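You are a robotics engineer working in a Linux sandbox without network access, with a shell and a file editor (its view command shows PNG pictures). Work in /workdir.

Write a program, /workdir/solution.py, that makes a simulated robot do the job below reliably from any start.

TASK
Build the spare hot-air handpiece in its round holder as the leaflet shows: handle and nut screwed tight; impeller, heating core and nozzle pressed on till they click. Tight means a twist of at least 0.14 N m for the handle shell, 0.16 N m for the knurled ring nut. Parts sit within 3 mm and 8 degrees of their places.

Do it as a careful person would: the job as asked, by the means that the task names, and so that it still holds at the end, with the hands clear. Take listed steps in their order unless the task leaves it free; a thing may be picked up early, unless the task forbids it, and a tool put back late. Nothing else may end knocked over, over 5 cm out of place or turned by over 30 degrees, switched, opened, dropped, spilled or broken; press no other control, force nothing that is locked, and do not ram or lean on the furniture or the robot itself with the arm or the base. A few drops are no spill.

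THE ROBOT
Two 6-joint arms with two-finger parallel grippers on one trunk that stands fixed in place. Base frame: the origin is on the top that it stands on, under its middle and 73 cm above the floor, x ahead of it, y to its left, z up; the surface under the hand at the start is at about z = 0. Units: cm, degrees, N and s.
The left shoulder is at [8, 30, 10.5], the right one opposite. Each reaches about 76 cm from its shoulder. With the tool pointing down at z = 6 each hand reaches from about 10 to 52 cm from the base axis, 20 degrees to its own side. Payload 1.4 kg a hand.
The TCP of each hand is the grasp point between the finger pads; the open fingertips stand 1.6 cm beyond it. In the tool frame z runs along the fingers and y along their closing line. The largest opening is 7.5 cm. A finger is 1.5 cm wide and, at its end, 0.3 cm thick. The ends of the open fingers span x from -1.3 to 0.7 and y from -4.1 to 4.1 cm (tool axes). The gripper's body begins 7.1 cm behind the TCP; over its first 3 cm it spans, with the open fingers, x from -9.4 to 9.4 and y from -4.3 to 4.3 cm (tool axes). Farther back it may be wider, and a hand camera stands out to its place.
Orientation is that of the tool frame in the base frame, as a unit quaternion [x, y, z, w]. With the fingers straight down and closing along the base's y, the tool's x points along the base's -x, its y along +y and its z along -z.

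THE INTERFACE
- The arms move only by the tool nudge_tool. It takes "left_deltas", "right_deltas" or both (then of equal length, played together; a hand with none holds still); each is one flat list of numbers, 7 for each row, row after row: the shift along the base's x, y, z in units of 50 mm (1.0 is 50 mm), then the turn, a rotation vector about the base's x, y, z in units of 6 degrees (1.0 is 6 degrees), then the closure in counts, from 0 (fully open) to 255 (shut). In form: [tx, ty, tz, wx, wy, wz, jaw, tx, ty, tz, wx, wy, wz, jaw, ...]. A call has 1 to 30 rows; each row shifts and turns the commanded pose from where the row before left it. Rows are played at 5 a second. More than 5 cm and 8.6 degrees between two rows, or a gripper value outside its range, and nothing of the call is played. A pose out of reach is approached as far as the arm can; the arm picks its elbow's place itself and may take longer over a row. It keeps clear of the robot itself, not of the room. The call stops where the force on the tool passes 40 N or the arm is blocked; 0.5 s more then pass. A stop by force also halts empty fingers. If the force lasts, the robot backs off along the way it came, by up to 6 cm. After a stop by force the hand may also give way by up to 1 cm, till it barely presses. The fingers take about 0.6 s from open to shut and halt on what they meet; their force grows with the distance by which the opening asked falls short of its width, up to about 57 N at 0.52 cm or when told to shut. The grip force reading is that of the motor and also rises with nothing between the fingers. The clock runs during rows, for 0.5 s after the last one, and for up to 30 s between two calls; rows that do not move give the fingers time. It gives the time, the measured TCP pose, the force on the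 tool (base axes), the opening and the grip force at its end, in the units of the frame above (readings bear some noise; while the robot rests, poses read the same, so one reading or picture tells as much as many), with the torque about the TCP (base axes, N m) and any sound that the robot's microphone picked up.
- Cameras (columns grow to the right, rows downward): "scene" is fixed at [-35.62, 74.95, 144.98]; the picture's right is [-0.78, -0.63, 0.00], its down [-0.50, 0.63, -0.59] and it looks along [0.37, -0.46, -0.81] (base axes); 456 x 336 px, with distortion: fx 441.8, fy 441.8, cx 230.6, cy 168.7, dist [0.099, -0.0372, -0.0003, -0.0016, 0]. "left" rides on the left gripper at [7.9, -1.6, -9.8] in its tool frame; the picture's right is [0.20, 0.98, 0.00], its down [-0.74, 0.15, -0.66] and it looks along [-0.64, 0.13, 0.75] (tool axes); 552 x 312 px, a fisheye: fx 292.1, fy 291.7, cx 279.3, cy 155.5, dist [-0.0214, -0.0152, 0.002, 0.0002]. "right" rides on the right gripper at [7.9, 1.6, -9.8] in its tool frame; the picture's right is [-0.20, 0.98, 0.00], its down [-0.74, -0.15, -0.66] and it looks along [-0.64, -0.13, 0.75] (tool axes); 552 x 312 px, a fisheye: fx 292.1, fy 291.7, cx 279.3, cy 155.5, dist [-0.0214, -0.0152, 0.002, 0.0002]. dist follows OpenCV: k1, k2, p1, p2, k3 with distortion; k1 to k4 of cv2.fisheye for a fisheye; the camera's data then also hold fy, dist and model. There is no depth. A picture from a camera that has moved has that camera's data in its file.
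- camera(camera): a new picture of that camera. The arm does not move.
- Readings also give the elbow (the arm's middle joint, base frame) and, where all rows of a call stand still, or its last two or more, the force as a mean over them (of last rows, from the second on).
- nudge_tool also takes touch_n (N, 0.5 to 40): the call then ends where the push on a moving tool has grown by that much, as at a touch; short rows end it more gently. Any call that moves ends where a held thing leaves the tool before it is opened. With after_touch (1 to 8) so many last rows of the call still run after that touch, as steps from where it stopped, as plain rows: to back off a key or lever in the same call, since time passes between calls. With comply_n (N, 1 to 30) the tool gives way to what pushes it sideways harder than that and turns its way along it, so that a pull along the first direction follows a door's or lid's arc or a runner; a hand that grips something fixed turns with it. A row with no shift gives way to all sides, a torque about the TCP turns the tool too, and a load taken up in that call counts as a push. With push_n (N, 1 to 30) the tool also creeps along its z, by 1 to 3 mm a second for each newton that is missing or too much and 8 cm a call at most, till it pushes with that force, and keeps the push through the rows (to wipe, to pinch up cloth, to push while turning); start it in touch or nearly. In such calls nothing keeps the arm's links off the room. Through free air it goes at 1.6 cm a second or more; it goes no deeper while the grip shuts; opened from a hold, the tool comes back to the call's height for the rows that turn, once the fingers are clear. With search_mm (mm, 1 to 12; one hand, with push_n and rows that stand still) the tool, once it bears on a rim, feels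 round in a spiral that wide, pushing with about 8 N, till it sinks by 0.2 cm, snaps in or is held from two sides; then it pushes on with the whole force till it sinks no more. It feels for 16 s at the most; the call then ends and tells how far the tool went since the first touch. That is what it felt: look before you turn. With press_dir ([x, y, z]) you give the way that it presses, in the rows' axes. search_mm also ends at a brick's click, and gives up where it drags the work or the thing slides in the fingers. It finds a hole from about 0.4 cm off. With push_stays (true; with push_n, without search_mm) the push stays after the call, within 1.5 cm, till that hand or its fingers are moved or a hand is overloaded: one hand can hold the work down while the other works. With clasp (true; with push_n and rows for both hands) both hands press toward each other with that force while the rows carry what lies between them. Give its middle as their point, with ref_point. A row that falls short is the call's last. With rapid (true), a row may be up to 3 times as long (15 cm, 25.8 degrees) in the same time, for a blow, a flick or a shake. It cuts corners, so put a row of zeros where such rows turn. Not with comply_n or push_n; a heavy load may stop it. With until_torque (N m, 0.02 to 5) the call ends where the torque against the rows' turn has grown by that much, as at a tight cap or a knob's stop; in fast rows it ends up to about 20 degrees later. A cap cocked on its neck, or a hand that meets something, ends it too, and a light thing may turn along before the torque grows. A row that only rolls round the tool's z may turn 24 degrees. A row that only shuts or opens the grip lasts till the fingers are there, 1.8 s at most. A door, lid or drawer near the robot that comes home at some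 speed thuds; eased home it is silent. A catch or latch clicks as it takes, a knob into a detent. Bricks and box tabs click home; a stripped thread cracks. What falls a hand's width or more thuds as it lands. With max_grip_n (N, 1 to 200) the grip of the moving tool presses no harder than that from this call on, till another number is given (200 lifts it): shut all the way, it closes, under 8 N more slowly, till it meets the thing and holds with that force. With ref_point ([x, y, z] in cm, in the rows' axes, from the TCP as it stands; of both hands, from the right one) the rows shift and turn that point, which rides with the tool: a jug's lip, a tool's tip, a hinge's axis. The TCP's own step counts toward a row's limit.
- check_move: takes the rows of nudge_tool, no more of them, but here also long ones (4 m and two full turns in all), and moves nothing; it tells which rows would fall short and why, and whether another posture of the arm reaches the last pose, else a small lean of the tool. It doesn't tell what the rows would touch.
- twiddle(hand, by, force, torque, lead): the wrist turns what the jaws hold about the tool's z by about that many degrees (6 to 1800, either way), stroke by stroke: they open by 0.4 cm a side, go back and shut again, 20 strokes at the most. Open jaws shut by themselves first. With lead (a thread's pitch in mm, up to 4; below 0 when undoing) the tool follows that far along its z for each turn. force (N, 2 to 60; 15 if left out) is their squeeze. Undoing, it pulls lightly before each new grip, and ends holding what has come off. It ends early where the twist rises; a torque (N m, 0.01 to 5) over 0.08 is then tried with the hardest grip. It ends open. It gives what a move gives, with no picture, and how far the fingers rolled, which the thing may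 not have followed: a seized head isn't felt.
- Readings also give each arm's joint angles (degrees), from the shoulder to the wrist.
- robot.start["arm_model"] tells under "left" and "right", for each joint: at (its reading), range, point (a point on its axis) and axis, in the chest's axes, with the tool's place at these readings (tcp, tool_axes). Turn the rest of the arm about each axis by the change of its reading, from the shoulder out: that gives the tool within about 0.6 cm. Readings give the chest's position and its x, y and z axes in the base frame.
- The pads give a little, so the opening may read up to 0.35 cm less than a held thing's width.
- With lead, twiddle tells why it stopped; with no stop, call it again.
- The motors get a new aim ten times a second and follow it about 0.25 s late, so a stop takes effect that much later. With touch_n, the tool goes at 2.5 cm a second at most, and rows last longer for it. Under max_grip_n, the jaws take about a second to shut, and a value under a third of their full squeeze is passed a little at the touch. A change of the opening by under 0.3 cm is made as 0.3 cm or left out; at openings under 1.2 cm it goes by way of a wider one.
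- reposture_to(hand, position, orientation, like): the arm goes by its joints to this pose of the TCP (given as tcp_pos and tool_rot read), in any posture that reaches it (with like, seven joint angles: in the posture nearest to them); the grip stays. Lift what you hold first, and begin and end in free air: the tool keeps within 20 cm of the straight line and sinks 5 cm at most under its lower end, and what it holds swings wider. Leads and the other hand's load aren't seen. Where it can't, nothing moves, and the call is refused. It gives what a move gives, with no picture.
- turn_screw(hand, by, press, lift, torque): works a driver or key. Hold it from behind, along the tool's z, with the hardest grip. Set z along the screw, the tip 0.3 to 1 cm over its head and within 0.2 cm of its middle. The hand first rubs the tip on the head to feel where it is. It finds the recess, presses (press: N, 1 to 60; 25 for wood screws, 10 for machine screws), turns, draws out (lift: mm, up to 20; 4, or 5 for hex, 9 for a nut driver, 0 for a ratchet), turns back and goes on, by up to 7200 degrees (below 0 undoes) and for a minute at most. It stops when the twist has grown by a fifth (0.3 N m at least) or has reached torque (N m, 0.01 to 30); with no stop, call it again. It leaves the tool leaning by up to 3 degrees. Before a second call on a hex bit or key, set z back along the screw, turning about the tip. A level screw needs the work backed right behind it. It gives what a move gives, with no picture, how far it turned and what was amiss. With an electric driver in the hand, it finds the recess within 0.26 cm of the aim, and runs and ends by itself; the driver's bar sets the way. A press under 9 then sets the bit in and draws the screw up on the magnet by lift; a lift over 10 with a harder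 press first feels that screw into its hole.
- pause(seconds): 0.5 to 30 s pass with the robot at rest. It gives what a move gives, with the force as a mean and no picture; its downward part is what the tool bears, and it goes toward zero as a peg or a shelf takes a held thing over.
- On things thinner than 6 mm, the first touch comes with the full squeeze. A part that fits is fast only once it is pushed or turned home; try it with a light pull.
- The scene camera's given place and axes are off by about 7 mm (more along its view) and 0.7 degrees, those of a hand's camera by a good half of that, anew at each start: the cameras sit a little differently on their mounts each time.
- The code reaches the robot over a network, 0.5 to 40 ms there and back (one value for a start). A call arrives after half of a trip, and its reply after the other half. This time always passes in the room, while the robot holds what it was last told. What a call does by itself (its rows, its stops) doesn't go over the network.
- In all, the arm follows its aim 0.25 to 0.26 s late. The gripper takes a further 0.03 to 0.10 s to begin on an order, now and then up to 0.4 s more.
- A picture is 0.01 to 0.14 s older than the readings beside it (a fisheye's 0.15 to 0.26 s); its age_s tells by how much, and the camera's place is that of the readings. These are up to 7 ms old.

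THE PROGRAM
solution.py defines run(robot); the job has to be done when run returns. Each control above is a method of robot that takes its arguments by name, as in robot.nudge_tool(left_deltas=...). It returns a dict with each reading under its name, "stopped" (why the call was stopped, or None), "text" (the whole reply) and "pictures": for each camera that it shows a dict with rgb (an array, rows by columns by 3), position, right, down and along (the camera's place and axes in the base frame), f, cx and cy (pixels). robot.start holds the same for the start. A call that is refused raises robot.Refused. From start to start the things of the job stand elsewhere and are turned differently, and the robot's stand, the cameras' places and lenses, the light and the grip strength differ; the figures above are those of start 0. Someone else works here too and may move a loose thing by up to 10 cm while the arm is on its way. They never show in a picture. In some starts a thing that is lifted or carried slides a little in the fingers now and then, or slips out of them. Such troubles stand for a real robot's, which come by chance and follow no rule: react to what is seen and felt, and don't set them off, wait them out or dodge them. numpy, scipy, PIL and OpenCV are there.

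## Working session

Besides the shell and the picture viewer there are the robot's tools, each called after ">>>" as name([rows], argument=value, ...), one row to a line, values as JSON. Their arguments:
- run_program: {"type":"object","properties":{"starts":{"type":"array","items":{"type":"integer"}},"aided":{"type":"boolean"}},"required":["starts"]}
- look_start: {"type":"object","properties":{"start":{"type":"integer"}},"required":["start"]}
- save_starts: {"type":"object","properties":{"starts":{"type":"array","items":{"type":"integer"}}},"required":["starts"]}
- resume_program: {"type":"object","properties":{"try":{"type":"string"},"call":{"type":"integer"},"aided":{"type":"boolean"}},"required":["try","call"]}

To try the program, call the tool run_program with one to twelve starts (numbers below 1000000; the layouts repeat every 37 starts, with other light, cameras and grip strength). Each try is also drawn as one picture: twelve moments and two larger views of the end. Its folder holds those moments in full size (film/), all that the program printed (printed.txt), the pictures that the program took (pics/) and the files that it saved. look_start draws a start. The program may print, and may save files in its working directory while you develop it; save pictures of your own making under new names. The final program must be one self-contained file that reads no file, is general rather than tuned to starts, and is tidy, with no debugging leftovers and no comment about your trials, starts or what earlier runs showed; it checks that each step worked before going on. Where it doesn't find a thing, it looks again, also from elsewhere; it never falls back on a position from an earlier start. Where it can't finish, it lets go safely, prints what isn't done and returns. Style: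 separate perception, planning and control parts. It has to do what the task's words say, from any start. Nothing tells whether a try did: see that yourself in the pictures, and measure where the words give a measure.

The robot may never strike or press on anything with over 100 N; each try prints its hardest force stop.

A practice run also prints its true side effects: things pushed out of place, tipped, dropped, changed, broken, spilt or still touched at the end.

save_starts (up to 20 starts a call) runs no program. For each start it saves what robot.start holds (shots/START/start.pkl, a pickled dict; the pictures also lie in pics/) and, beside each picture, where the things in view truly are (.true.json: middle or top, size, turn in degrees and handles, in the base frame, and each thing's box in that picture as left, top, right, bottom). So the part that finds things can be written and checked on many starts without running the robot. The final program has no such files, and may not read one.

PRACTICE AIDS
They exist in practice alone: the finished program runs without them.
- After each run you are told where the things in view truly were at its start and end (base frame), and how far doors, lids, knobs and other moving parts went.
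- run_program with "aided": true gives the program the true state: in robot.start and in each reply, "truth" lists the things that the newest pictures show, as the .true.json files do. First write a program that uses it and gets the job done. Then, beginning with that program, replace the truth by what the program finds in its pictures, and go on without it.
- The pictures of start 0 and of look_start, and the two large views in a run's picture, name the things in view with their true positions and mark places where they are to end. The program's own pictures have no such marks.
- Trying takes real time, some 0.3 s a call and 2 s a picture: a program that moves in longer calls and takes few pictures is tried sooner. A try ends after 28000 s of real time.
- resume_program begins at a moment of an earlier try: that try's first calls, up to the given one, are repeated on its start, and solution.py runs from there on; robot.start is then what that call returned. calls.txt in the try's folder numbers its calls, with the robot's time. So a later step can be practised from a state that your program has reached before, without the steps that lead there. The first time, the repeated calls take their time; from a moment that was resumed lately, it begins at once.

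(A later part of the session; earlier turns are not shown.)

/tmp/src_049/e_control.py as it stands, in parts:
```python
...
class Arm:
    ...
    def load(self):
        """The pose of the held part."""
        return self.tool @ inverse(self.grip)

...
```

>>> run_program(starts=[222,223,224,225,226,227,228,229,230,231,232,233], aided=true)

```text
start 222: the program ran to its end; ended at 1431 s after 1000 calls; force stops 0; side effects: none; picture: runs/051_start222/film.png
truly, at the start (base frame, cm): blower drum middle [13.0, 15.9, 2.0], turned 21.0 degrees; blower motor middle [29.8, 1.2, 2.6], turned -61.0 degrees; yellow damper ring middle [24.5, 24.3, 1.4], turned -28.0 degrees; blue grip sleeve middle [21.4, 15.4, 2.5], turned -143.0 degrees; red trim ring middle [36.3, 26.1, 0.6], turned -143.0 degrees; mica sleeve middle [19.6, -37.4, 2.5], turned -176.0 degrees; steel barrel middle [20.9, -7.7, 3.7], turned 54.0 degrees; orange insulating ring middle [25.5, -13.9, 0.4], turned -173.0 degrees; perforated heat guard middle [44.6, -15.0, 1.6], turned -43.0 degrees; white impeller middle [40.2, 18.6, 0.7], turned 34.0 degrees; handle shell middle [40.7, -2.6, 2.3], turned -96.0 degrees; ceramic heating core middle [20.0, -1.5, 0.9], turned 19.0 degrees; knurled ring nut middle [36.8, -19.7, 1.4], turned -105.0 degrees; brass nozzle middle [16.8, -18.9, 1.1], turned 75.0 degrees; scrap tray middle [26.5, -46.5, 0.9], turned -90.0 degrees; leaflet middle [49.4, -57.0, 13.3], turned -90.0 degrees
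truly, at the end (base frame, cm): blower drum middle [32.0, -6.0, 2.8], turned -92.0 degrees; blue grip sleeve middle [33.0, -6.1, 10.9], turned -173.0 degrees; red trim ring middle [33.0, -6.1, 14.0], turned 172.0 degrees; steel barrel middle [33.0, -6.0, 19.7], turned 68.0 degrees; perforated heat guard middle [33.0, -6.0, 19.3], turned -14.0 degrees; handle shell middle [33.0, -6.1, 10.4], turned 117.0 degrees; knurled ring nut middle [33.0, -6.1, 16.3], turned -72.0 degrees; brass nozzle middle [33.1, -6.0, 24.1], turned -11.0 degrees; scrap tray middle [26.5, -46.5, 0.9], turned -90.0 degrees; new blue charging board middle [23.0, -57.5, 1.8], turned -90.0 degrees; white rest block middle [23.0, -57.5, 0.7], turned -90.0 degrees; leaflet middle [49.4, -57.0, 13.3], turned -90.0 degrees; orange back cover middle [19.5, -67.5, 3.4], turned -90.0 degrees; ribbed zoom ring middle [23.5, 74.0, 1.0], turned -90.0 degrees
Trying again, as a part is not where it was.

start 223: the program ran to its end; ended at 1352 s after 961 calls; force stops 0; side effects: none; picture: runs/051_start223/film.png
truly, at the start (base frame, cm): blower drum middle [22.8, -4.5, 2.0], turned -167.0 degrees; blower motor middle [20.3, 18.9, 2.6], turned 133.0 degrees; yellow damper ring middle [35.9, 35.8, 1.4], turned -161.0 degrees; blue grip sleeve middle [39.1, 26.5, 2.5], turned 19.0 degrees; red trim ring middle [46.1, 10.6, 0.6], turned -169.0 degrees; mica sleeve middle [28.7, 11.5, 2.5], turned 84.0 degrees; steel barrel middle [34.4, -15.0, 3.7], turned -25.0 degrees; orange insulating ring middle [34.9, -7.2, 0.4], turned -152.0 degrees; perforated heat guard middle [12.8, -12.2, 1.6], turned 102.0 degrees; white impeller middle [40.9, -7.0, 0.7], turned -80.0 degrees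; handle shell middle [20.6, 8.2, 2.3], turned -29.0 degrees; ceramic heating core middle [40.9, 13.0, 0.9], turned 89.0 degrees; knurled ring nut middle [42.1, -16.1, 1.4], turned 54.0 degrees; brass nozzle middle [20.9, -18.0, 1.1], turned 23.0 degrees; scrap tray middle [26.5, -36.5, 0.9], turned -90.0 degrees; leaflet middle [49.4, -47.0, 13.3], turned -90.0 degrees
truly, at the end (base frame, cm): blower drum middle [32.0, 4.0, 2.8], turned -92.0 degrees; blue grip sleeve middle [33.0, 3.9, 10.9], turned -25.0 degrees; red trim ring middle [33.0, 3.9, 14.0], turned 177.0 degrees; steel barrel middle [33.0, 3.9, 19.7], turned -25.0 degrees; perforated heat guard middle [33.0, 3.9, 19.3], turned 147.0 degrees; handle shell middle [33.0, 3.9, 10.4], turned 43.0 degrees; knurled ring nut middle [33.0, 3.9, 16.3], turned 89.0 degrees; brass nozzle middle [33.0, 3.9, 24.1], turned 65.0 degrees; scrap tray middle [26.5, -36.5, 0.9], turned -90.0 degrees; new blue charging board middle [23.0, -47.5, 1.8], turned -90.0 degrees; white rest block middle [23.0, -47.5, 0.7], turned -90.0 degrees; orange back cover middle [19.5, -57.5, 3.4], turned -90.0 degrees; leaflet middle [49.4, -47.0, 13.3], turned -90.0 degrees

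start 224: the program ran to its end; ended at 1393 s after 948 calls; force stops 0; side effects: none; picture: runs/051_start224/film.png
truly, at the start (base frame, cm): blower drum middle [45.0, 26.5, 2.0], turned 13.0 degrees; blower motor middle [42.3, 35.3, 2.6], turned 116.0 degrees; yellow damper ring middle [34.3, 44.8, 1.4], turned -46.0 degrees; blue grip sleeve middle [41.2, 56.2, 2.5], turned -21.0 degrees; red trim ring middle [13.1, 49.0, 0.6], turned 153.0 degrees; mica sleeve middle [21.0, 18.6, 2.5], turned 5.0 degrees; steel barrel middle [7.7, 12.2, 3.7], turned -74.0 degrees; orange insulating ring middle [20.4, 23.6, 0.4], turned 160.0 degrees; perforated heat guard middle [15.4, 9.4, 1.6], turned -160.0 degrees; white impeller middle [36.7, 32.6, 0.7], turned -72.0 degrees; handle shell middle [24.6, 47.1, 2.3], turned 89.0 degrees; ceramic heating core middle [29.5, 35.7, 0.9], turned -27.0 degrees; knurled ring nut middle [28.2, -3.1, 1.4], turned -15.0 degrees; brass nozzle middle [36.9, 11.5, 1.1], turned -160.0 degrees; leaflet middle [49.4, -27.0, 13.3], turned -90.0 degrees; new blue charging board middle [23.0, -27.5, 1.8], turned -90.0 degrees
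truly, at the end (base frame, cm): blower drum middle [32.0, 24.0, 2.8], turned -92.0 degrees; blue grip sleeve middle [33.0, 23.9, 10.9], turned -66.0 degrees; red trim ring middle [33.0, 23.9, 14.0], turned 47.0 degrees; steel barrel middle [33.0, 24.0, 19.7], turned -45.0 degrees; perforated heat guard middle [33.0, 24.0, 19.3], turned -142.0 degrees; handle shell middle [33.0, 23.9, 10.4], turned -2.0 degrees; knurled ring nut middle [33.0, 23.9, 16.3], turned 50.0 degrees; brass nozzle middle [33.0, 24.0, 24.1], turned -164.0 degrees; orange back cover middle [19.5, -37.5, 3.4], turned -90.0 degrees; new blue charging board middle [23.0, -27.5, 1.8], turned -90.0 degrees; white rest block middle [23.0, -27.5, 0.7], turned -90.0 degrees; leaflet middle [49.4, -27.0, 13.3], turned -90.0 degrees; green round cell middle [24.2, -59.6, 3.7], turned -90.0 degrees; scrap tray middle [26.5, -16.5, 0.9], turned -90.0 degrees; green round cell middle [19.8, -59.6, 3.7], turned -90.0 degrees; wooden cell block middle [22.0, -64.0, 0.8], turned -90.0 degrees
Trying again, as a part is not where it was.
Trying again, as the right hand's fingers met something.

start 225: the program ran to its end; ended at 1551 s after 1086 calls; force stops 0; side effects: none; picture: runs/051_start225/film.png
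truly, at the start (base frame, cm): blower drum middle [32.8, 39.2, 2.0], turned 34.0 degrees; blower motor middle [31.3, 23.6, 2.6], turned -134.0 degrees; yellow damper ring middle [24.1, 12.4, 1.4], turned 128.0 degrees; blue grip sleeve middle [40.5, 20.4, 2.5], turned 6.0 degrees; red trim ring middle [16.0, 28.4, 0.6], turned 155.0 degrees; mica sleeve middle [23.4, -17.3, 2.5], turned -113.0 degrees; orange insulating ring middle [35.6, -4.6, 0.4], turned 98.0 degrees; perforated heat guard middle [22.4, 21.1, 1.6], turned -135.0 degrees; white impeller middle [38.5, 48.4, 0.7], turned 85.0 degrees; handle shell middle [17.8, 38.9, 2.3], turned -152.0 degrees; ceramic heating core middle [34.5, 1.9, 0.9], turned 1.0 degrees; knurled ring nut middle [38.3, 6.7, 1.4], turned -84.0 degrees; brass nozzle middle [13.6, -7.4, 1.1], turned 123.0 degrees; leaflet middle [49.4, -37.0, 13.3], turned -90.0 degrees; scrap tray middle [26.5, -26.5, 0.9], turned -90.0 degrees; leaflet middle [59.7, 21.8, 13.3], turned -85.0 degrees
truly, at the end (base frame, cm): blower drum middle [32.0, 14.0, 2.8], turned -92.0 degrees; blue grip sleeve middle [33.0, 13.9, 10.9], turned 7.0 degrees; red trim ring middle [33.0, 13.9, 14.0], turned 96.0 degrees; steel barrel middle [33.0, 14.0, 19.7], turned -29.0 degrees; perforated heat guard middle [33.0, 13.9, 19.3], turned 167.0 degrees; handle shell middle [33.0, 13.9, 10.4], turned -72.0 degrees; knurled ring nut middle [33.0, 13.9, 16.3], turned -140.0 degrees; brass nozzle middle [33.0, 13.9, 24.1], turned -139.0 degrees; new blue charging board middle [23.0, -37.5, 1.8], turned -90.0 degrees; white rest block middle [23.0, -37.5, 0.7], turned -90.0 degrees; orange back cover middle [19.5, -47.5, 3.4], turned -90.0 degrees; scrap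 tray middle [26.5, -26.5, 0.9], turned -90.0 degrees; leaflet middle [49.4, -37.0, 13.3], turned -90.0 degrees; green round cell middle [24.2, -69.6, 3.7], turned -90.0 degrees; leaflet middle [59.7, 21.8, 13.3], turned -85.0 degrees; green round cell middle [19.8, -69.6, 3.7], turned -90.0 degrees

start 226: the program ran to its end; ended at 1763 s after 1100 calls; force stops 0; side effects: none; picture: runs/051_start226/film.png
truly, at the start (base frame, cm): blower drum middle [14.3, 51.2, 2.0], turned 18.0 degrees; blower motor middle [27.1, 48.3, 2.6], turned -64.0 degrees; yellow damper ring middle [25.2, 61.1, 1.4], turned 21.0 degrees; blue grip sleeve middle [16.3, 60.6, 2.5], turned 62.0 degrees; red trim ring middle [16.3, 40.0, 0.6], turned -54.0 degrees; mica sleeve middle [15.5, 21.5, 2.5], turned -162.0 degrees; steel barrel middle [29.9, 20.3, 3.7], turned 112.0 degrees; orange insulating ring middle [12.5, 4.2, 0.4], turned 148.0 degrees; perforated heat guard middle [23.3, 35.4, 1.6], turned 95.0 degrees; white impeller middle [41.0, 62.8, 0.7], turned 84.0 degrees; handle shell middle [42.4, 44.1, 6.6], turned -104.0 degrees; ceramic heating core middle [24.6, 27.9, 0.9], turned -133.0 degrees; knurled ring nut middle [43.0, 35.4, 1.4], turned 121.0 degrees; brass nozzle middle [29.6, 8.8, 1.1], turned -96.0 degrees; leaflet middle [49.6, -17.1, 13.3], turned -89.0 degrees; orange back cover middle [19.5, -27.5, 3.4], turned -90.0 degrees
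truly, at the end (base frame, cm): blower drum middle [32.0, 34.0, 2.8], turned -92.0 degrees; blue grip sleeve middle [33.0, 33.9, 10.9], turned 2.0 degrees; red trim ring middle [33.0, 33.9, 14.0], turned 92.0 degrees; steel barrel middle [33.0, 33.9, 19.7], turned 124.0 degrees; perforated heat guard middle [33.0, 33.9, 19.3], turned 140.0 degrees; handle shell middle [33.0, 33.9, 10.4], turned 59.0 degrees; knurled ring nut middle [33.0, 33.9, 16.3], turned 50.0 degrees; brass nozzle middle [33.0, 33.9, 24.1], turned -147.0 degrees; orange back cover middle [19.5, -27.5, 3.4], turned -90.0 degrees; green round cell middle [24.2, -49.6, 3.7], turned -90.0 degrees; green round cell middle [19.8, -49.6, 3.7], turned -90.0 degrees; wooden cell block middle [22.0, -54.0, 0.8], turned -90.0 degrees; new blue charging board middle [23.0, -17.5, 1.8], turned -90.0 degrees; white rest block middle [23.0, -17.5, 0.7], turned -90.0 degrees; green round cell middle [19.8, -58.4, 3.7], turned -90.0 degrees; yellow cell spacer middle [6.5, -48.0, 1.1], turned -90.0 degrees
Trying again, as the motor slipped out of the left hand.
Trying again, as the motor slipped out of the left hand.
Trying again, as the right hand's fingers met something.

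start 227: the program ran to its end; ended at 1595 s after 1092 calls; force stops 0; side effects: none; picture: runs/051_start227/film.png
truly, at the start (base frame, cm): blower drum middle [58.9, 30.3, 2.0], turned 138.0 degrees; blower motor middle [23.6, 34.4, 2.6], turned 151.0 degrees; yellow damper ring middle [21.2, -1.2, 1.4], turned 39.0 degrees; blue grip sleeve middle [43.0, 28.6, 2.5], turned 50.0 degrees; red trim ring middle [31.6, -9.7, 0.6], turned -94.0 degrees; mica sleeve middle [41.8, -11.1, 2.5], turned -69.0 degrees; steel barrel middle [20.4, -25.4, 3.7], turned 91.0 degrees; orange insulating ring middle [34.7, -15.9, 0.4], turned -127.0 degrees; perforated heat guard middle [19.6, 14.4, 1.6], turned -166.0 degrees; white impeller middle [42.3, 8.3, 0.7], turned -28.0 degrees; handle shell middle [28.0, 21.2, 2.3], turned -86.0 degrees; ceramic heating core middle [24.2, -18.9, 0.9], turned -168.0 degrees; knurled ring nut middle [23.9, -10.0, 1.4], turned 152.0 degrees; brass nozzle middle [35.4, -24.1, 1.1], turned -5.0 degrees; scrap tray middle [26.5, -36.5, 0.9], turned -90.0 degrees; leaflet middle [49.4, -47.0, 13.3], turned -90.0 degrees
truly, at the end (base frame, cm): blower drum middle [31.9, 4.0, 2.8], turned -92.0 degrees; blue grip sleeve middle [33.0, 4.0, 10.9], turned 8.0 degrees; red trim ring middle [33.0, 3.9, 14.0], turned -78.0 degrees; steel barrel middle [33.0, 4.0, 19.7], turned 123.0 degrees; perforated heat guard middle [33.0, 4.0, 19.3], turned -180.0 degrees; handle shell middle [33.0, 4.0, 10.4], turned -47.0 degrees; knurled ring nut middle [33.0, 4.0, 16.3], turned 170.0 degrees; brass nozzle middle [33.0, 4.0, 24.1], turned 46.0 degrees; scrap tray middle [26.5, -36.5, 0.9], turned -90.0 degrees; new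 blue charging board middle [23.0, -47.5, 1.8], turned -90.0 degrees; white rest block middle [23.0, -47.5, 0.7], turned -90.0 degrees; leaflet middle [49.4, -47.0, 13.3], turned -90.0 degrees; orange back cover middle [19.5, -57.5, 3.4], turned -90.0 degrees
Trying again, as the drum slipped out of the left hand.
Trying again, as the drum slipped out of the left hand.
Trying again, as the nut slipped out of the left hand.

start 228: the program ran to its end; ended at 1507 s after 1031 calls; force stops 0; side effects: none; picture: runs/051_start228/film.png
truly, at the start (base frame, cm): blower drum middle [28.5, 23.6, 2.0], turned -171.0 degrees; blower motor middle [41.8, 24.2, 2.6], turned 117.0 degrees; yellow damper ring middle [8.6, 12.7, 1.4], turned -179.0 degrees; blue grip sleeve middle [19.6, 7.8, 2.5], turned 173.0 degrees; red trim ring middle [29.2, -14.5, 0.6], turned -4.0 degrees; mica sleeve middle [39.8, -6.8, 2.5], turned -132.0 degrees; steel barrel middle [20.1, -14.9, 3.7], turned -73.0 degrees; orange insulating ring middle [37.3, 17.1, 0.4], turned -175.0 degrees; perforated heat guard middle [27.1, -2.5, 1.6], turned 161.0 degrees; white impeller middle [20.4, -5.9, 0.7], turned -104.0 degrees; handle shell middle [35.4, 39.7, 2.3], turned 113.0 degrees; ceramic heating core middle [25.8, 15.6, 0.9], turned 153.0 degrees; knurled ring nut middle [41.0, 5.2, 1.4], turned 135.0 degrees; brass nozzle middle [33.5, -2.4, 1.4], turned 110.0 degrees; scrap tray middle [26.5, -36.5, 0.9], turned -90.0 degrees; leaflet middle [49.4, -47.0, 13.3], turned -90.0 degrees
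truly, at the end (base frame, cm): blower drum middle [32.0, 4.0, 2.8], turned -92.0 degrees; blue grip sleeve middle [33.1, 3.9, 10.9], turned 172.0 degrees; red trim ring middle [33.1, 4.0, 14.0], turned 11.0 degrees; steel barrel middle [33.1, 3.9, 19.7], turned -45.0 degrees; perforated heat guard middle [33.1, 3.9, 19.3], turned 166.0 degrees; handle shell middle [33.0, 3.9, 10.4], turned -33.0 degrees; knurled ring nut middle [33.0, 3.9, 16.3], turned 169.0 degrees; brass nozzle middle [33.1, 3.9, 24.1], turned 78.0 degrees; scrap tray middle [26.5, -36.5, 0.9], turned -90.0 degrees; new blue charging board middle [23.0, -47.5, 1.8], turned -90.0 degrees; white rest block middle [23.0, -47.5, 0.7], turned -90.0 degrees; orange back cover middle [19.5, -57.5, 3.4], turned -90.0 degrees; leaflet middle [49.4, -47.0, 13.3], turned -90.0 degrees; leaflet middle [57.5, 11.8, 13.3], turned -95.0 degrees
Trying again, as the motor slipped out of the left hand.
Trying again, as the guard slipped out of the right hand.

start 229: the program ran to its end; ended at 1517 s after 1041 calls; force stops 0; side effects: none; picture: runs/051_start229/film.png
truly, at the start (base frame, cm): blower drum middle [56.3, 55.0, 2.0], turned -126.0 degrees; blower motor middle [15.2, 49.5, 2.6], turned -162.0 degrees; yellow damper ring middle [18.6, 63.3, 1.4], turned 72.0 degrees; blue grip sleeve middle [26.4, 39.4, 2.5], turned -43.0 degrees; red trim ring middle [33.8, 35.1, 0.6], turned -84.0 degrees; mica sleeve middle [13.4, 28.0, 2.5], turned -1.0 degrees; steel barrel middle [6.3, 9.0, 3.7], turned 102.0 degrees; orange insulating ring middle [38.6, -1.8, 0.4], turned -70.0 degrees; perforated heat guard middle [29.7, 2.0, 1.6], turned 37.0 degrees; white impeller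 middle [35.1, 58.6, 0.7], turned -118.0 degrees; handle shell middle [29.5, 49.9, 2.3], turned -142.0 degrees; ceramic heating core middle [10.6, 0.8, 0.9], turned -140.0 degrees; knurled ring nut middle [26.2, 14.8, 1.4], turned 179.0 degrees; brass nozzle middle [22.6, 29.6, 1.1], turned 22.0 degrees; leaflet middle [49.4, -27.0, 13.3], turned -90.0 degrees; new blue charging board middle [23.0, -27.5, 1.8], turned -90.0 degrees
truly, at the end (base frame, cm): blower drum middle [32.0, 24.0, 2.8], turned -92.0 degrees; blue grip sleeve middle [33.0, 23.9, 10.9], turned -117.0 degrees; red trim ring middle [33.0, 23.9, 14.0], turned -112.0 degrees; steel barrel middle [33.0, 23.9, 19.7], turned -137.0 degrees; perforated heat guard middle [33.0, 24.0, 19.3], turned 70.0 degrees; handle shell middle [33.0, 23.9, 10.4], turned 45.0 degrees; knurled ring nut middle [33.0, 23.9, 16.3], turned -174.0 degrees; brass nozzle middle [33.0, 23.9, 24.1], turned -136.0 degrees; orange back cover middle [19.5, -37.5, 3.4], turned -90.0 degrees; new blue charging board middle [23.0, -27.5, 1.8], turned -90.0 degrees; white rest block middle [23.0, -27.5, 0.7], turned -90.0 degrees; leaflet middle [49.4, -27.0, 13.3], turned -90.0 degrees; green round cell middle [24.2, -59.6, 3.7], turned -90.0 degrees; scrap tray middle [26.5, -16.5, 0.9], turned -90.0 degrees; green round cell middle [19.8, -59.6, 3.7], turned -90.0 degrees; wooden cell block middle [22.0, -64.0, 0.8], turned -90.0 degrees
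Trying again, as the left hand's fingers met something.

start 230: the program ran to its end; ended at 1407 s after 942 calls; force stops 0; side effects: none; picture: runs/051_start230/film.png
truly, at the start (base frame, cm): blower drum middle [26.5, 40.0, 2.0], turned 129.0 degrees; blower motor middle [4.7, 42.7, 2.6], turned 17.0 degrees; yellow damper ring middle [15.0, 53.6, 1.4], turned -83.0 degrees; blue grip sleeve middle [32.7, 50.4, 2.5], turned 167.0 degrees; red trim ring middle [21.1, 27.3, 0.6], turned -137.0 degrees; mica sleeve middle [16.7, 8.4, 2.5], turned 84.0 degrees; steel barrel middle [23.9, 13.7, 3.7], turned -1.0 degrees; orange insulating ring middle [29.4, 15.1, 0.4], turned -12.0 degrees; perforated heat guard middle [42.0, 2.1, 1.6], turned -59.0 degrees; white impeller middle [43.1, 58.9, 0.7], turned 69.0 degrees; handle shell middle [42.1, 25.6, 2.6], turned -142.0 degrees; ceramic heating core middle [27.9, 8.5, 0.9], turned 17.0 degrees; knurled ring nut middle [6.5, 13.6, 1.4], turned 18.0 degrees; brass nozzle middle [27.5, 3.0, 1.1], turned -9.0 degrees; leaflet middle [49.4, -27.0, 13.3], turned -90.0 degrees; new blue charging board middle [23.0, -27.5, 1.8], turned -90.0 degrees
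truly, at the end (base frame, cm): blower drum middle [31.9, 24.0, 2.8], turned -93.0 degrees; blue grip sleeve middle [33.0, 24.0, 10.9], turned 107.0 degrees; red trim ring middle [33.0, 23.9, 14.0], turned -61.0 degrees; steel barrel middle [33.0, 23.9, 19.7], turned 12.0 degrees; perforated heat guard middle [33.0, 23.9, 19.3], turned -27.0 degrees; handle shell middle [33.0, 23.9, 10.4], turned -78.0 degrees; knurled ring nut middle [33.0, 23.9, 16.3], turned 40.0 degrees; brass nozzle middle [33.0, 23.8, 24.1], turned -133.0 degrees; orange back cover middle [19.5, -37.5, 3.4], turned -90.0 degrees; new blue charging board middle [23.0, -27.5, 1.8], turned -90.0 degrees; white rest block middle [23.0, -27.5, 0.7], turned -90.0 degrees; leaflet middle [49.4, -27.0, 13.3], turned -90.0 degrees; scrap tray middle [26.5, -16.5, 0.9], turned -90.0 degrees; green round cell middle [24.2, -59.6, 3.7], turned -90.0 degrees; green round cell middle [19.8, -59.6, 3.7], turned -90.0 degrees; wooden cell block middle [22.0, -64.0, 0.8], turned -90.0 degrees
Trying again, as a part is not where it was.

start 231: the program ran to its end; ended at 1627 s after 1111 calls; force stops 0; side effects: none; picture: runs/051_start231/film.png
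truly, at the start (base frame, cm): blower drum middle [11.6, -13.9, 2.0], turned 134.0 degrees; blower motor middle [46.0, 12.8, 2.6], turned -8.0 degrees; yellow damper ring middle [31.3, 38.4, 1.4], turned 100.0 degrees; blue grip sleeve middle [26.5, 26.2, 2.5], turned -150.0 degrees; red trim ring middle [42.9, 20.7, 0.6], turned -6.0 degrees; mica sleeve middle [10.9, 11.3, 2.5], turned -43.0 degrees; steel barrel middle [33.9, -15.0, 3.7], turned 131.0 degrees; orange insulating ring middle [31.3, 17.8, 0.4], turned 0.0 degrees; perforated heat guard middle [28.0, -26.7, 1.6], turned -171.0 degrees; white impeller middle [16.5, 9.2, 0.7], turned 52.0 degrees; handle shell middle [25.4, 0.5, 2.3], turned -82.0 degrees; ceramic heating core middle [36.7, -6.5, 0.9], turned 154.0 degrees; knurled ring nut middle [42.2, 0.9, 1.4], turned -94.0 degrees; brass nozzle middle [40.1, 10.0, 1.1], turned -18.0 degrees; scrap tray middle [26.5, -36.5, 0.9], turned -90.0 degrees; leaflet middle [49.4, -47.0, 13.3], turned -90.0 degrees
truly, at the end (base frame, cm): blower drum middle [32.0, 4.0, 2.8], turned -92.0 degrees; blue grip sleeve middle [33.1, 3.9, 10.9], turned -177.0 degrees; red trim ring middle [33.0, 3.9, 14.0], turned -42.0 degrees; steel barrel middle [33.0, 3.9, 19.7], turned 132.0 degrees; perforated heat guard middle [33.1, 4.0, 19.3], turned -138.0 degrees; handle shell middle [33.0, 4.0, 10.4], turned -32.0 degrees; knurled ring nut middle [33.0, 4.0, 16.3], turned -102.0 degrees; brass nozzle middle [33.1, 3.9, 24.1], turned -33.0 degrees; scrap tray middle [26.5, -36.5, 0.9], turned -90.0 degrees; new blue charging board middle [23.0, -47.5, 1.8], turned -90.0 degrees; white rest block middle [23.0, -47.5, 0.7], turned -90.0 degrees; orange back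 cover middle [19.5, -57.5, 3.4], turned -90.0 degrees; leaflet middle [49.4, -47.0, 13.3], turned -90.0 degrees; leaflet middle [60.1, 9.7, 13.3], turned -88.0 degrees; green round cell middle [24.2, -79.6, 3.7], turned -90.0 degrees
Trying again, as the left hand's fingers met something.

start 232: the program ran to its end; ended at 1392 s after 991 calls; force stops 0; side effects: none; picture: runs/051_start232/film.png
truly, at the start (base frame, cm): blower drum middle [8.7, -14.2, 2.0], turned -152.0 degrees; blower motor middle [17.4, -0.9, 2.6], turned 134.0 degrees; yellow damper ring middle [19.4, 17.4, 1.4], turned 126.0 degrees; blue grip sleeve middle [34.8, 12.4, 2.5], turned 82.0 degrees; red trim ring middle [20.9, -9.5, 0.6], turned -16.0 degrees; mica sleeve middle [30.2, -12.9, 2.5], turned -18.0 degrees; steel barrel middle [43.6, -15.1, 3.7], turned 24.0 degrees; orange insulating ring middle [33.8, -24.1, 0.4], turned 101.0 degrees; perforated heat guard middle [28.3, -25.4, 1.6], turned -92.0 degrees; white impeller middle [32.6, 27.0, 0.7], turned 20.0 degrees; handle shell middle [49.4, 26.6, 2.3], turned 125.0 degrees; ceramic heating core middle [40.2, -2.8, 0.9], turned -118.0 degrees; knurled ring nut middle [43.0, -26.0, 1.4], turned -173.0 degrees; brass nozzle middle [35.5, -30.1, 1.1], turned 61.0 degrees; scrap tray middle [26.5, -46.5, 0.9], turned -90.0 degrees; leaflet middle [49.4, -57.0, 13.3], turned -90.0 degrees
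truly, at the end (base frame, cm): blower drum middle [32.0, -6.0, 2.8], turned -92.0 degrees; blue grip sleeve middle [33.1, -6.0, 10.9], turned 68.0 degrees; red trim ring middle [33.1, -6.0, 14.0], turned -32.0 degrees; steel barrel middle [33.1, -6.0, 19.7], turned 52.0 degrees; perforated heat guard middle [33.1, -6.0, 19.3], turned -92.0 degrees; handle shell middle [33.1, -6.0, 10.4], turned 27.0 degrees; knurled ring nut middle [33.1, -6.0, 16.3], turned -152.0 degrees; brass nozzle middle [33.1, -6.0, 24.1], turned -163.0 degrees; scrap tray middle [26.5, -46.5, 0.9], turned -90.0 degrees; new blue charging board middle [23.0, -57.5, 1.8], turned -90.0 degrees; white rest block middle [23.0, -57.5, 0.7], turned -90.0 degrees; leaflet middle [49.4, -57.0, 13.3], turned -90.0 degrees; orange back cover middle [19.5, -67.5, 3.4], turned -90.0 degrees

start 233: the program ran to its end; ended at 1378 s after 973 calls; force stops 0; side effects: none; picture: runs/051_start233/film.png
truly, at the start (base frame, cm): blower drum middle [15.1, 15.5, 2.0], turned 100.0 degrees; blower motor middle [35.1, 32.1, 2.6], turned -165.0 degrees; yellow damper ring middle [33.5, 42.1, 1.4], turned -152.0 degrees; blue grip sleeve middle [21.3, 4.1, 2.5], turned 59.0 degrees; red trim ring middle [34.7, 16.7, 0.6], turned 91.0 degrees; mica sleeve middle [29.3, -22.8, 2.5], turned -86.0 degrees; steel barrel middle [14.7, -22.6, 3.7], turned -146.0 degrees; orange insulating ring middle [43.8, 5.3, 0.4], turned -7.0 degrees; perforated heat guard middle [26.7, -8.2, 1.6], turned 80.0 degrees; white impeller middle [18.3, -7.6, 0.7], turned -131.0 degrees; handle shell middle [19.0, 31.9, 2.3], turned 115.0 degrees; ceramic heating core middle [43.6, -20.1, 0.9],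 turned 109.0 degrees; knurled ring nut middle [43.4, -4.2, 1.4], turned 163.0 degrees; brass nozzle middle [36.9, -27.9, 1.1], turned 3.0 degrees; scrap tray middle [26.5, -36.5, 0.9], turned -90.0 degrees; leaflet middle [49.8, -47.0, 13.3], turned -91.0 degrees
truly, at the end (base frame, cm): blower drum middle [32.0, 4.0, 2.8], turned -92.0 degrees; blue grip sleeve middle [33.0, 3.9, 10.9], turned 56.0 degrees; red trim ring middle [33.0, 3.9, 14.0], turned 73.0 degrees; steel barrel middle [33.0, 3.9, 19.7], turned -118.0 degrees; perforated heat guard middle [33.0, 3.9, 19.3], turned 92.0 degrees; handle shell middle [33.0, 3.9, 10.4], turned -47.0 degrees; knurled ring nut middle [33.0, 3.9, 16.3], turned 165.0 degrees; brass nozzle middle [33.1, 3.9, 24.1], turned 82.0 degrees; scrap tray middle [26.5, -36.5, 0.9], turned -90.0 degrees; new blue charging board middle [23.0, -47.5, 1.8], turned -90.0 degrees; white rest block middle [23.0, -47.5, 0.7], turned -90.0 degrees; leaflet middle [49.8, -47.0, 13.3], turned -91.0 degrees; orange back cover middle [19.5, -57.5, 3.4], turned -90.0 degrees
```

```bash
cd /workdir; for k in 224 226 229 231; do echo "== $k"; grep -B3 -E "SETBACK.*(met some)" runs/051_start$k/log.txt | cut -c1-170; done;  for k in 226 227; do echo "== $k"; grep -B5 -A2 -E "SETBACK.*(slipped)" runs/051_start$k/log.txt | cut -c1-190; done
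```

```text
== 224
705 t=1034 w=1245 STROKES 4.26 right 7 [-0.24  0.91 -0.34]
709 t=1041 w=1248 take nut z 15.53 tilt 0.3/0 err [5.9 1.1 0.8] moved [0. 0. 0. 0. 0. 0.] worth 0.00
720 t=1052 w=1252 MET [-0.5 -0.5 -4.  -0.3  0.3  0.1] 0.37 -0.45 [2.  3.3 0.7]
720 t=1052 w=1252 SETBACK the right hand's fingers met something @ ['finish', 'screw', 'regrip', 'close_in']
== 226
990 t=1582 w=1649 PLAN nozzle cost 28.9 right early None skew 0 from [29.  9.  1.] tool [ 0.04  0.17 -0.98] -> [ 0.05  0.19 -0.98] to [18. 10.  2.]
994 t=1594 w=1654 take nozzle z 1.88 tilt 114.9/115 err [-6.7  1.   0. ] moved [-0.3  1.8  0.1  0.1 -0.1  0.3] worth 0.44
1005 t=1604 w=1657 MET [-1.  -1.  -3.5 -0.3  0.3  0.1] 0.17 -0.49 [-2.7 -4.1 -0.7]
1008 t=1611 w=1660 SETBACK the right hand's fingers met something @ ['put_on', 'take', 'close_in']
== 229
75 t=141 w=518 PLAN drum cost 3.7 left early 1.0 skew 0 from [55. 55.  2.] tool [ 0.5  -0.02 -0.87] -> [ 0.43  0.26 -0.87] to [32. 24.  1.]
78 t=176 w=527 take drum z -0.01 tilt 0.1/0 err [-15.1   9.6  -0.1] yaw 1 moved [ 1.9  0.1  0.  -0.   0.  -2.7] worth 0.52
89 t=185 w=531 MET [ 0.5  0.1 -4.3  0.   0.3 -0.1] 0.30 -0.33 [ 1.4  0.8 -0.3]
92 t=191 w=533 SETBACK the left hand's fingers met something @ ['put_on', 'take', 'close_in']
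== 231
115 t=223 w=608 PLAN motor cost 4.4 left early 0.3 skew 0 from [45. 14.  3.] tool [ 0.12 -0.12 -0.98] -> [ 0.13 -0.12 -0.98] to [32.  5.  1.]
119 t=234 w=612 take motor z 0.01 tilt 0.0/0 err [-7.3  7.8  0.1] moved [ 0.3 -0.2 -0.  -0.  -0.  -0. ] worth 0.54
130 t=245 w=617 MET [-2.1  0.6 -4.3  0.2  0.5 -0. ] 0.29 -0.79 [ 2.8 -1.1  1.1]
133 t=251 w=619 SETBACK the left hand's fingers met something @ ['put_on', 'take', 'close_in']
== 226
106 t=216 w=593 done drum
106 t=216 w=597 PLAN motor cost 3.6 left early 0.3 skew 0 from [27. 48.  3.] tool [-0. -0. -1.] -> [ 0. -0. -1.] to [33. 34.  1.]
110 t=227 w=602 take motor z 0.00 tilt 0.0/0 err [-3.4  0.7  0. ] moved [ 0.3  0.1 -0.   0.   0.  -0. ] worth 0.49
116 t=235 w=606 gripped 2.28 2.40 [-0.   0.1 -1.4  0.   0.2  0. ]
   [call 118 t=237] {} STOP | stopped in row 1 (left hand): the held thing left the tool; the commanded pose is now the measured one
118 t=237 w=607 SETBACK the motor slipped out of the left hand @ ['put_on', 'bring', 'travel', 'follow', 'play']
126 t=251 w=616 search 3 [10. 31.] [44. 65.] ['motor']
126 t=251 w=619 found motor z 0.01 tilt 0.0/0 err [-3.6  0.8  0.1] [26.74 48.38  2.61]
126 t=251 w=620 PLAN motor cost 3.7 left early 0.3 skew 0 from [27. 48.  3.] tool [ 0.  0. -1.] -> [ 0. -0. -1.] to [33. 34.  1.]
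129 t=258 w=624 take motor z 0.01 tilt 0.0/0 err [-4.   1.3  0.1] moved [-0.4  0.5  0.  -0.  -0.   0. ] worth 0.51
137 t=268 w=627 gripped 2.28 2.40 [0.3 0.1 0.7 0.  0.1 0. ]
   [call 139 t=270] {} STOP | stopped in row 1 (left hand): the held thing left the tool; the commanded pose is now the measured one
139 t=270 w=628 SETBACK the motor slipped out of the left hand @ ['put_on', 'bring', 'travel', 'follow', 'play']
147 t=283 w=636 search 3 [10. 31.] [44. 65.] ['motor']
218 t=385 w=699 search 34 [-11. -13.] [66. 84.] ['motor']
== 227
    insulator z 0.01 tilt 0.1/0 err [-6.9  3.   0.1] | impeller z -0.01 tilt 0.0/0 err [-10.3   3.3  -0.1] | trim z 0.01 tilt 0.1/0 err [-8.3  2.2  0.1] | guard z 0.00 tilt 0.0/0 err [-10.6 
75 t=143 w=542 PLAN drum cost 5.9 left early 0.6 skew 0 from [57. 30.  2.] tool [ 0.11 -0.32 -0.94] -> [ 0.17  0.3  -0.94] to [32.  4.  1.]
78 t=178 w=550 take drum z 0.00 tilt 0.1/0 err [-11.8   4.2   0. ] yaw 3 moved [ 0.4 -1.   0.  -0.  -0.   1.1] worth 0.65
90 t=190 w=554 gripped 5.29 5.28 [-0.3 -0.1  0.1 -0.2 -0.  -0. ]
   [call 92 t=196] {} STOP | stopped in row 5 (left hand): the held thing left the tool; the commanded pose is now the measured one
92 t=196 w=559 SETBACK the drum slipped out of the left hand @ ['put_on', 'bring', 'travel', 'follow', 'play']
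100 t=214 w=569 search 3 [41. 12.] [66. 46.] ['drum']
100 t=214 w=573 found drum z -0.04 tilt 0.1/0 err [-11.8   5.3  -0.4] yaw 2 [55.54 29.2   1.96]
100 t=214 w=576 PLAN drum cost 12.9 left early 0.6 skew 0 from [56. 29.  2.] tool [ 0.07 -0.34 -0.94] -> [ 0.17  0.3  -0.94] to [32.  4.  1.]
103 t=219 w=579 take drum z -0.04 tilt 0.1/0 err [-10.9   6.8  -0.4] yaw 2 moved [ 0.9  1.6  0.  -0.  -0.  -0.4] worth 0.61
116 t=233 w=585 gripped 5.29 5.28 [-0.5 -0.3  1.3  0.1 -0.   0.2]
   [call 117 t=235] {} STOP | stopped in row 4 (left hand): the held thing left the tool; the commanded pose is now the measured one
117 t=235 w=586 SETBACK the drum slipped out of the left hand @ ['put_on', 'take', 'slide', 'trace', 'play']
125 t=253 w=595 search 3 [39. 12.] [66. 46.] ['drum']
125 t=253 w=597 found drum z -0.05 tilt 0.0/0 err [-12.4   5.   -0.5] yaw 4 [55.77 28.94  1.95]
--
768 t=1104 w=1239 done insulator
768 t=1104 w=1243 PLAN nut cost 0.7 left early 0.0 skew 0 from [ 23. -10.   1.] tool [ 0.32 -0.56 -0.77] -> [ 0.46 -0.45 -0.77] to [32.  4. 15.]
772 t=1114 w=1249 take nut z 0.03 tilt 0.0/0 err [-6.9  1.4 -0.2] moved [ 0.7 -0.1  0.   0.   0.   0. ] worth 0.60
788 t=1130 w=1256 gripped 4.21 4.28 [-1.1  1.5 -1.9  0.4  0.1  0.1]
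   [call 790 t=1133] {} STOP | stopped in row 1 (left hand): the held thing left the tool; the commanded pose is now the measured one
790 t=1133 w=1257 SETBACK the nut slipped out of the left hand @ ['put_on', 'bring', 'travel', 'follow', 'play']
799 t=1154 w=1270 search 3 [  6. -27.] [40.  7.] ['nut']
799 t=1154 w=1271 found nut z -0.01 tilt 0.0/0 err [-7.8  1.2 -0.6] [23.12 -9.38  1.34]
```

```bash
cd /workdir; grep -A12 "^147 t" runs/051_start226/log.txt | cut -c1-190; python - <<'E'
import pickle,glob
for f in sorted(glob.glob('/workdir/runs/051_start226/s0[12]*search*')):
    st=pickle.load(open(f,'rb')); print(f[-20:],st['truth']['motor'])
E
```

```text
147 t=283 w=636 search 3 [10. 31.] [44. 65.] ['motor']
218 t=385 w=699 search 34 [-11. -13.] [66. 84.] ['motor']
225 t=416 w=755 search 3 [10. 17.] [44. 51.] ['motor']
225 t=416 w=760 found motor z 1.19 tilt 90.1/90 err [-4.6 -0.5 -0.1] [24.14 45.65  1.19]
225 t=416 w=779 PLAN motor cost 16.8 left early None skew 0 from [24. 46.  1.] tool [ 0.  0. -1.] -> [ 0.  0. -1.] to [26. 47.  1.]
228 t=429 w=784 take motor z 1.18 tilt 89.8/90 err [-4.1  0.6 -0.1] moved [ 0.7  1.  -0.1 -0.2  0.2 -0.3] worth 0.46
233 t=437 w=788 gripped 2.30 2.40 [ 0.1 -0.2 -0.9 -0.1  0.   0.1]
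236 t=442 w=792 slid [-1.5  0.1  0.9  0.  -0.9  0.2]
241 t=448 w=799 PLAN motor cost 8.3 left early 0.3 skew 0 from [24. 48.  1.] tool [ 0.48 -0.13 -0.87] -> [ 0.83 -0.23 -0.5 ] to [33. 34.  1.]
244 t=457 w=803 take motor z 1.20 tilt 90.1/90 err [-4.8  2.1 -0.1] moved [-3.4  0.4  0.1 -0.  -0.1  0.5] worth 0.53
250 t=466 w=807 gripped 2.28 2.40 [ 0.3 -1.  -1.  -0.1  0.  -0.1]
252 t=474 w=810 STOP [-0.11  0.18  2.67]
255 t=479 w=817 slid [ 1.2 -0.9  0.4  0.7 -0.2 -1.2]
226/s0126_search.pkl {'name': 'blower motor', 'centre': [27.1, 48.3, 2.6], 'size': [2.4, 2.4, 5.2], 'yaw': -66.0, 'tilt': 0, 'foot_top_z': [0.0, 5.2]}
226/s0147_search.pkl {'name': 'blower motor', 'centre': [24.6, 45.7, 1.2], 'size': [2.4, 2.4, 5.2], 'yaw': -44.0, 'tilt': 90, 'foot_top_z': [-0.3, 2.8]}
226/s0218_search.pkl {'name': 'blower motor', 'centre': [24.6, 45.7, 1.2], 'size': [2.4, 2.4, 5.2], 'yaw': -44.0, 'tilt': 90, 'foot_top_z': [-0.3, 2.8]}
226/s0225_search.pkl {'name': 'blower motor', 'centre': [24.6, 45.7, 1.2], 'size': [2.4, 2.4, 5.2], 'yaw': -44.0, 'tilt': 90, 'foot_top_z': [-0.3, 2.8]}
```

```bash
cd /workdir; export OMP_NUM_THREADS=1 OPENBLAS_NUM_THREADS=1; sed -n 1,224p src/c_search.py
```

```text
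# ======================================================================================================================
# Perception: the search for the holder, the parts and the furniture
# ======================================================================================================================

def features_of(picture):
    """Distinctive spots, spread over the whole picture: their pixels and their descriptions."""
    grey = cv2.cvtColor((255 * (picture.rgb / 255) ** 0.6).astype(np.uint8), cv2.COLOR_RGB2GRAY)
    spots, codes = cv2.SIFT_create(contrastThreshold=0.003, edgeThreshold=7).detectAndCompute(grey, None)
    pixels, strength = np.array([spot.pt for spot in spots]), np.array([spot.response * spot.size for spot in spots])
    cell = (pixels // 40) @ (1, 100)
    keep = (((cell[:, None] == cell) & (strength[:, None] < strength)).sum(1) < 10) & (picture.clear(pixels) > 0.9)
    return pixels[keep], np.sqrt(codes[keep] / codes[keep].sum(1, keepdims=True))


def crossings(eyes, rays):
    """For pairs of rays: where they come nearest, their miss there as an angle, and how well they fix that point."""
    normal, base = np.cross(rays[..., 0, :], rays[..., 1, :]), eyes[..., 1, :] - eyes[..., 0, :]
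    sine = np.linalg.norm(normal, axis=-1) + 1e-6
    depths = (np.cross(base[..., None, :], rays[..., ::-1, :]) * normal[..., None, :]).sum(-1) / sine[..., None] ** 2
    miss = (base * normal).sum(-1) / sine / np.maximum(depths.mean(-1), 10)
    return (eyes + depths[..., None] * rays).mean(-2), miss, sine * ((depths > 12) & (depths < 65)).all(-1)


def tie_rays(pictures):
    """Spots that two pictures share: the numbers of both pictures, and both rays in the cameras' axes."""
    features, numbers, rays = [features_of(picture) for picture in pictures], [], []
    for pair in itertools.combinations(range(len(pictures)), 2):
        likeness = features[pair[0]][1] @ features[pair[1]][1].T
        best, (second, first) = likeness.argmax(1), np.partition(likeness, -2, axis=1)[:, -2:].T
        sure = np.flatnonzero((likeness.argmax(0)[best] == np.arange(len(best))) & (1 - first < 0.55 * (1 - second)))
        rays.append(np.stack([pictures[n].rays(features[n][0][spots]) @ pictures[n].pose[:3, :3]
                              for n, spots in zip(pair, (sure, best[sure]))], 1))
        numbers += [pair] * len(sure)
    return np.array(numbers), np.vstack(rays)


def calibrate_roughly(pictures):
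    """A first calibration of both arms: rays to the same spot have to meet, and most of the low spots lie on the bench."""
    calibrations = list(dict.fromkeys(picture.calibration for picture in pictures))
    for calibration in calibrations:
        find_camera_seat([picture for picture in pictures if picture.calibration is calibration])
    numbers, rays = tie_rays(pictures)
    usual, spread = np.tile(Calibration.USUAL[:11], 2), np.tile(Calibration.SPREAD[:11], 2)

    def meet(deviations, chosen=slice(None)):
        for calibration, values in zip(calibrations, np.split(usual + deviations * spread, 2)):
            calibration.values[:11] = values
        for picture in pictures:
            picture.refresh()
        cameras = np.array([picture.pose for picture in pictures])[numbers[chosen]]
        return crossings(cameras[..., :3, 3], (cameras[..., :3, :3] @ rays[chosen, ..., None])[..., 0])

    def residuals(deviations, chosen, on_bench, width):
        points, miss, _ = meet(deviations, chosen)
        return np.r_[np.arctan(miss / width), on_bench * np.arctan(points[:, 2] / (40 * width)), 2 * deviations]

    deviations = np.zeros(len(usual))
    for width in np.array([5, 2, 1, 0.5, 0.3]) * DEG:
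        points, miss, sine = meet(deviations)
        chosen = (np.abs(miss) < 3 * width) & (sine > 0.2) & (points[:, 2] > -1 - 200 * width)
        on_bench = sine * (np.abs(points[:, 2]) < 0.4 + 70 * width) * (width < 1.5 * DEG)
        deviations = least_squares(residuals, deviations, max_nfev=6, args=(chosen, on_bench[chosen], width)).x
    meet(deviations)


class Chart:
    """A piece of the bench in level layers, each with the level edges (as doubled angles) that the pictures agree on."""

    CELL, LAYER, LAYERS = 0.2, 0.4, 34

    def __init__(self, pictures, low, high):
        self.low, size = np.array(low, float), np.ceil(np.subtract(high, low) / self.CELL).astype(int)
        self.layers = [np.zeros((size[1], size[0], 3), np.float32) for _ in range(self.LAYERS)]
        for picture in pictures:
            height, below = picture.eye[2], picture.eye[:2]
            flat, pitch = self.laid_flat(picture)
            for layer, level in zip(self.layers, np.arange(0, height - 8, self.LAYER)):
                stretch = height / (height - level) / pitch
                offset = (self.low - below) * stretch + (len(flat) - 1) / 2
                layer += cv2.warpAffine(flat, np.c_[np.eye(2) * stretch * self.CELL, offset], tuple(size),
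                                        flags=cv2.INTER_LINEAR | cv2.WARP_INVERSE_MAP)
        for n, layer in enumerate(self.layers):
            self.layers[n] = [layer[..., i] / (layer[..., 2] + 0.25) for i in (0, 1)]

    @staticmethod
    def laid_flat(picture, reach=1.5, count=75, zoom=8):
        """The picture's edges as if it showed the bench alone, times a weight, and that weight; and the size of a pixel."""
        height = picture.eye[2]
        ticks = (np.arange(count) - (count - 1) / 2) * 2 * reach / count
        offsets = np.dstack(np.meshgrid(ticks, ticks) + (-np.ones((count, count)),))
        pixels = cv2.resize(picture.project(picture.eye + offsets * height), None, fx=zoom, fy=zoom)
        nearness = cv2.resize(np.minimum(30 / height / np.linalg.norm(offsets, axis=2), 1.2) ** 3, None, fx=zoom, fy=zoom)
        weight = (picture.clear(pixels) * nearness)[..., None].astype(np.float32)
        return np.dstack([edge_field(picture.colours(pixels), 1.0) * weight, weight]), 2 * reach * height / count / zoom

    def response(self, points, tangents):
        """For each place on the chart, how well edges through these points lie on its edges when they are moved there."""
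        total = np.zeros_like(self.layers[0][0])
        rows, columns = total.shape
        cells = np.round(points / (self.CELL, self.CELL, self.LAYER)).astype(int)
        for (dx, dy, level), angle in zip(cells, -double_angle(unit(tangents[:, :2])).astype(np.float32) / len(points)):
            target = total[max(-dy, 0):max(rows - dy, 0), max(-dx, 0):max(columns - dx, 0)]
            target = target[:rows - abs(dy), :columns - abs(dx)]
            for layer, share in zip(self.layers[min(max(level, 0), self.LAYERS - 1)], angle):
                target += layer[max(dy, 0):, max(dx, 0):][:target.shape[0], :target.shape[1]] * share
        return total

    def peaks(self, poses, points, tangents, count):
        """The best places for edges (in a thing's own frame) in any of these poses: the responses and the moved poses."""
        best, which = np.zeros_like(self.layers[0][0]), np.zeros(self.layers[0][0].shape, int)
        for n, pose in enumerate(poses):
            response = self.response(to_world(pose, points), tangents @ pose[:3, :3].T)
            which[response > best], best = n, np.maximum(best, response)
        rows, columns = np.nonzero((best >= cv2.dilate(best, np.ones((9, 9)))) & (best > 0.03))
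        order = np.argsort(-best[rows, columns])[:count]
        rows, columns = rows[order], columns[order]
        places = np.c_[np.c_[columns, rows] * self.CELL + self.low, 0 * rows]
        return best[rows, columns], make_pose(places) @ poses[which[rows, columns]]


@functools.lru_cache(None)
def template_of(name, tilt):
    """A part at rest in all headings that differ, and points and tangents on the level edges that show from above."""
    shape, pose = SHAPES[name], resting(name, tilt)
    eyes = to_local(pose, 30 * EZ + 12 * heading(np.arange(5) * 0.4 * np.pi))
    points, tangents = (np.vstack(column) for column in zip(*[shape.outline(eye, 0.3) for eye in eyes]))
    level = np.flatnonzero(np.abs(tangents @ pose[2, :3]) < 0.5)
    level = level[(np.arange(90 if name == "holder" else 48) * 0.618034 % 1 * len(level)).astype(int)]
    if np.sin(tilt) > 0.1:
        headings = range(0, 360, 10 if shape.height < 9 else 6)
    else:
        headings = range(0, 90, 5) if name == "holder" else [0]
    return make_pose(rotation=about(2, np.array(headings) * DEG)) @ pose, points[level], tangents[level]


def colours_at(pictures, points, others=()):
    """For sets of points, their colour in the pictures: log brightness, and the logs of red and blue against green."""
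    total, weights = 0, 1e-6
    for picture in pictures:
        pixels = picture.project(points)
        weight = picture.clear(pixels) * np.linalg.norm(points - picture.eye, axis=2).clip(25) ** -3 * 3e4
        for other in others:
            hidden = other.shape.hides(to_local(other.pose, picture.eye), to_local(other.pose, points.reshape(-1, 3)))
            weight = weight * np.where(hidden, 0.01, 1).reshape(weight.shape)
        total = total + (np.log(picture.colours(pixels) + 8) * weight[..., None]).sum(1)
        weights = weights + weight.sum(1, keepdims=True)
    return total / weights @ np.array([[1 / 3, 1, 0], [1 / 3, -1, -1], [1 / 3, 0, 1]])


COLOURS = {"holder": (5.0, 0.03, -0.02), "drum": (3.5, 0.1, -0.1), "motor": (4.75, 0.11, -0.16), "damper": (4.5, 0.23, -1.15),
           "impeller": (5.0, 0.04, -0.08), "handle": (3.85, 0.05, -0.05), "sleeve": (4.0, -0.37, 0.39),
           "trim": (4.25, 0.88, -0.21), "core": (5.15, 0.06, -0.12), "mica": (4.05, 0.29, -0.51),
           "barrel": (4.35, 0.15, -0.25), "insulator": (4.5, 0.32, -0.49), "nut": (3.85, 0.07, -0.11),
           "guard": (4.4, 0.11, -0.17), "nozzle": (4.2, 0.27, -0.73)}
STUB_HUE, STUB_HIDDEN = (0.63, -0.67), 0.3
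TOPPLING, COCKED = ("handle", "core", "nozzle"), 4 * DEG


def off_colour(pictures, name, points, others=()):
    """A penalty for each set of points: nothing where the pictures show the thing's colour, up to 1 where they do not."""
    colour = np.array(COLOURS[name])
    spread = (0.3, 0.12, 0.12) + 0.15 * np.abs(colour) * (0, 1, 1)
    squares = (((colours_at(pictures, points, others) - colour) / spread) ** 2).sum(1)
    return squares / (squares + 16)


def rests_of(name):
    """The tilts at which a part can rest, each with a penalty: some need a fall, some one end on the holder's plate."""
    if name == "holder":
        return [(0, 0)]
    rests = [(0, 0), (lying_tilt(name), 0 if name in TOPPLING else 0.12)]
    if name in TOPPLING:
        rests += [(lying_tilt(name) + sign * PLATE_TOP / (0.75 * SHAPES[name].height), 0.06) for sign in (1, -1)]
    return rests + [(np.pi, 0.12)] * (name in ("drum", "motor", "impeller", "barrel", "nut"))


def leans(body):
    """Whether a body is at a tilt that it cannot have on the bare bench."""
    return np.abs(angle_between(body.axis, EZ) - np.array([0, lying_tilt(body.name), np.pi])).min() > 3.5 * DEG


def on_bench(body, doubt=1.0):
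    """Lets a body move as far as its rest on the bench allows; doubt is how far off its place may be."""
    spin, body.doubt = 5 * DEG if body.shape.block is not None else 1e-3, doubt
    if leans(body):
        return body.expect([doubt, doubt, 0.04], np.array([4, 4, 10]) * DEG, spin, pivot=lowest_point(body.name, body.pose))
    if abs(body.axis[2]) > 0.9:
        return body.expect([doubt, doubt, 0.015], 0.1 * DEG, spin)
    return body.expect([doubt, doubt, 0.03], np.array([0.5, 0.5, 10]) * DEG, spin, pivot=body.middle)


def proposals(pictures, chart, name, rests, count):
    """The likeliest poses of a part on a chart, by edges and colour: (worth, penalty of that rest, pose), best first."""
    found = []
    for tilt, penalty in rests:
        responses, poses = chart.peaks(*template_of(name, tilt), 60 if tilt == 0 else 150)
        if len(poses):
            worths = responses - penalty - off_colour(pictures, name, to_world(poses, SHAPES[name].bulk[::2]))
            found += [(worth, penalty, pose) for worth, pose in zip(worths, poses)]
    return sorted(found, key=lambda proposal: -proposal[0])[:count]


def turned_right(pictures, body):
    """Gives the holder and the drum their headings: the slot is on the worker's side, and the stub is orange."""
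    if body.name == "holder":
        body.pose = min(body.pose @ SPINS[::6], key=lambda pose: pose[0, 0])
    elif body.name == "drum":
        poses = body.pose @ make_pose(rotation=about(2, np.arange(0, 360, 4) * DEG))
        doubts = stub_doubts(pictures, body, poses)
        body.pose = poses[sum(np.roll(doubts, k) / (2 + abs(k)) for k in range(-4, 5)).argmin()]
    return body


def stub_doubts(pictures, drum, poses):
    """For poses of the drum that differ in their spin: how far the hue at the stub's place is from the stub's."""
    points = to_world(poses, box_corners(np.linspace(3, 4.1, 5), (-0.2, 0.2), STUB_HEIGHT + np.array([-0.2, 0.2])))
    middles, hidden = points.mean(1), True
    for picture in pictures:
        hidden &= (drum.shape.hides(to_local(drum.pose, picture.eye), to_local(drum.pose, middles))
                   | (picture.clear(picture.project(middles)) < 0.5))
    off_hue = np.linalg.norm(colours_at(pictures, points, [drum])[:, 1:] - STUB_HUE, axis=1)
    return np.where(hidden, STUB_HIDDEN, np.minimum(off_hue, 0.5)) + (middles[:, 2] < 0.3)
```

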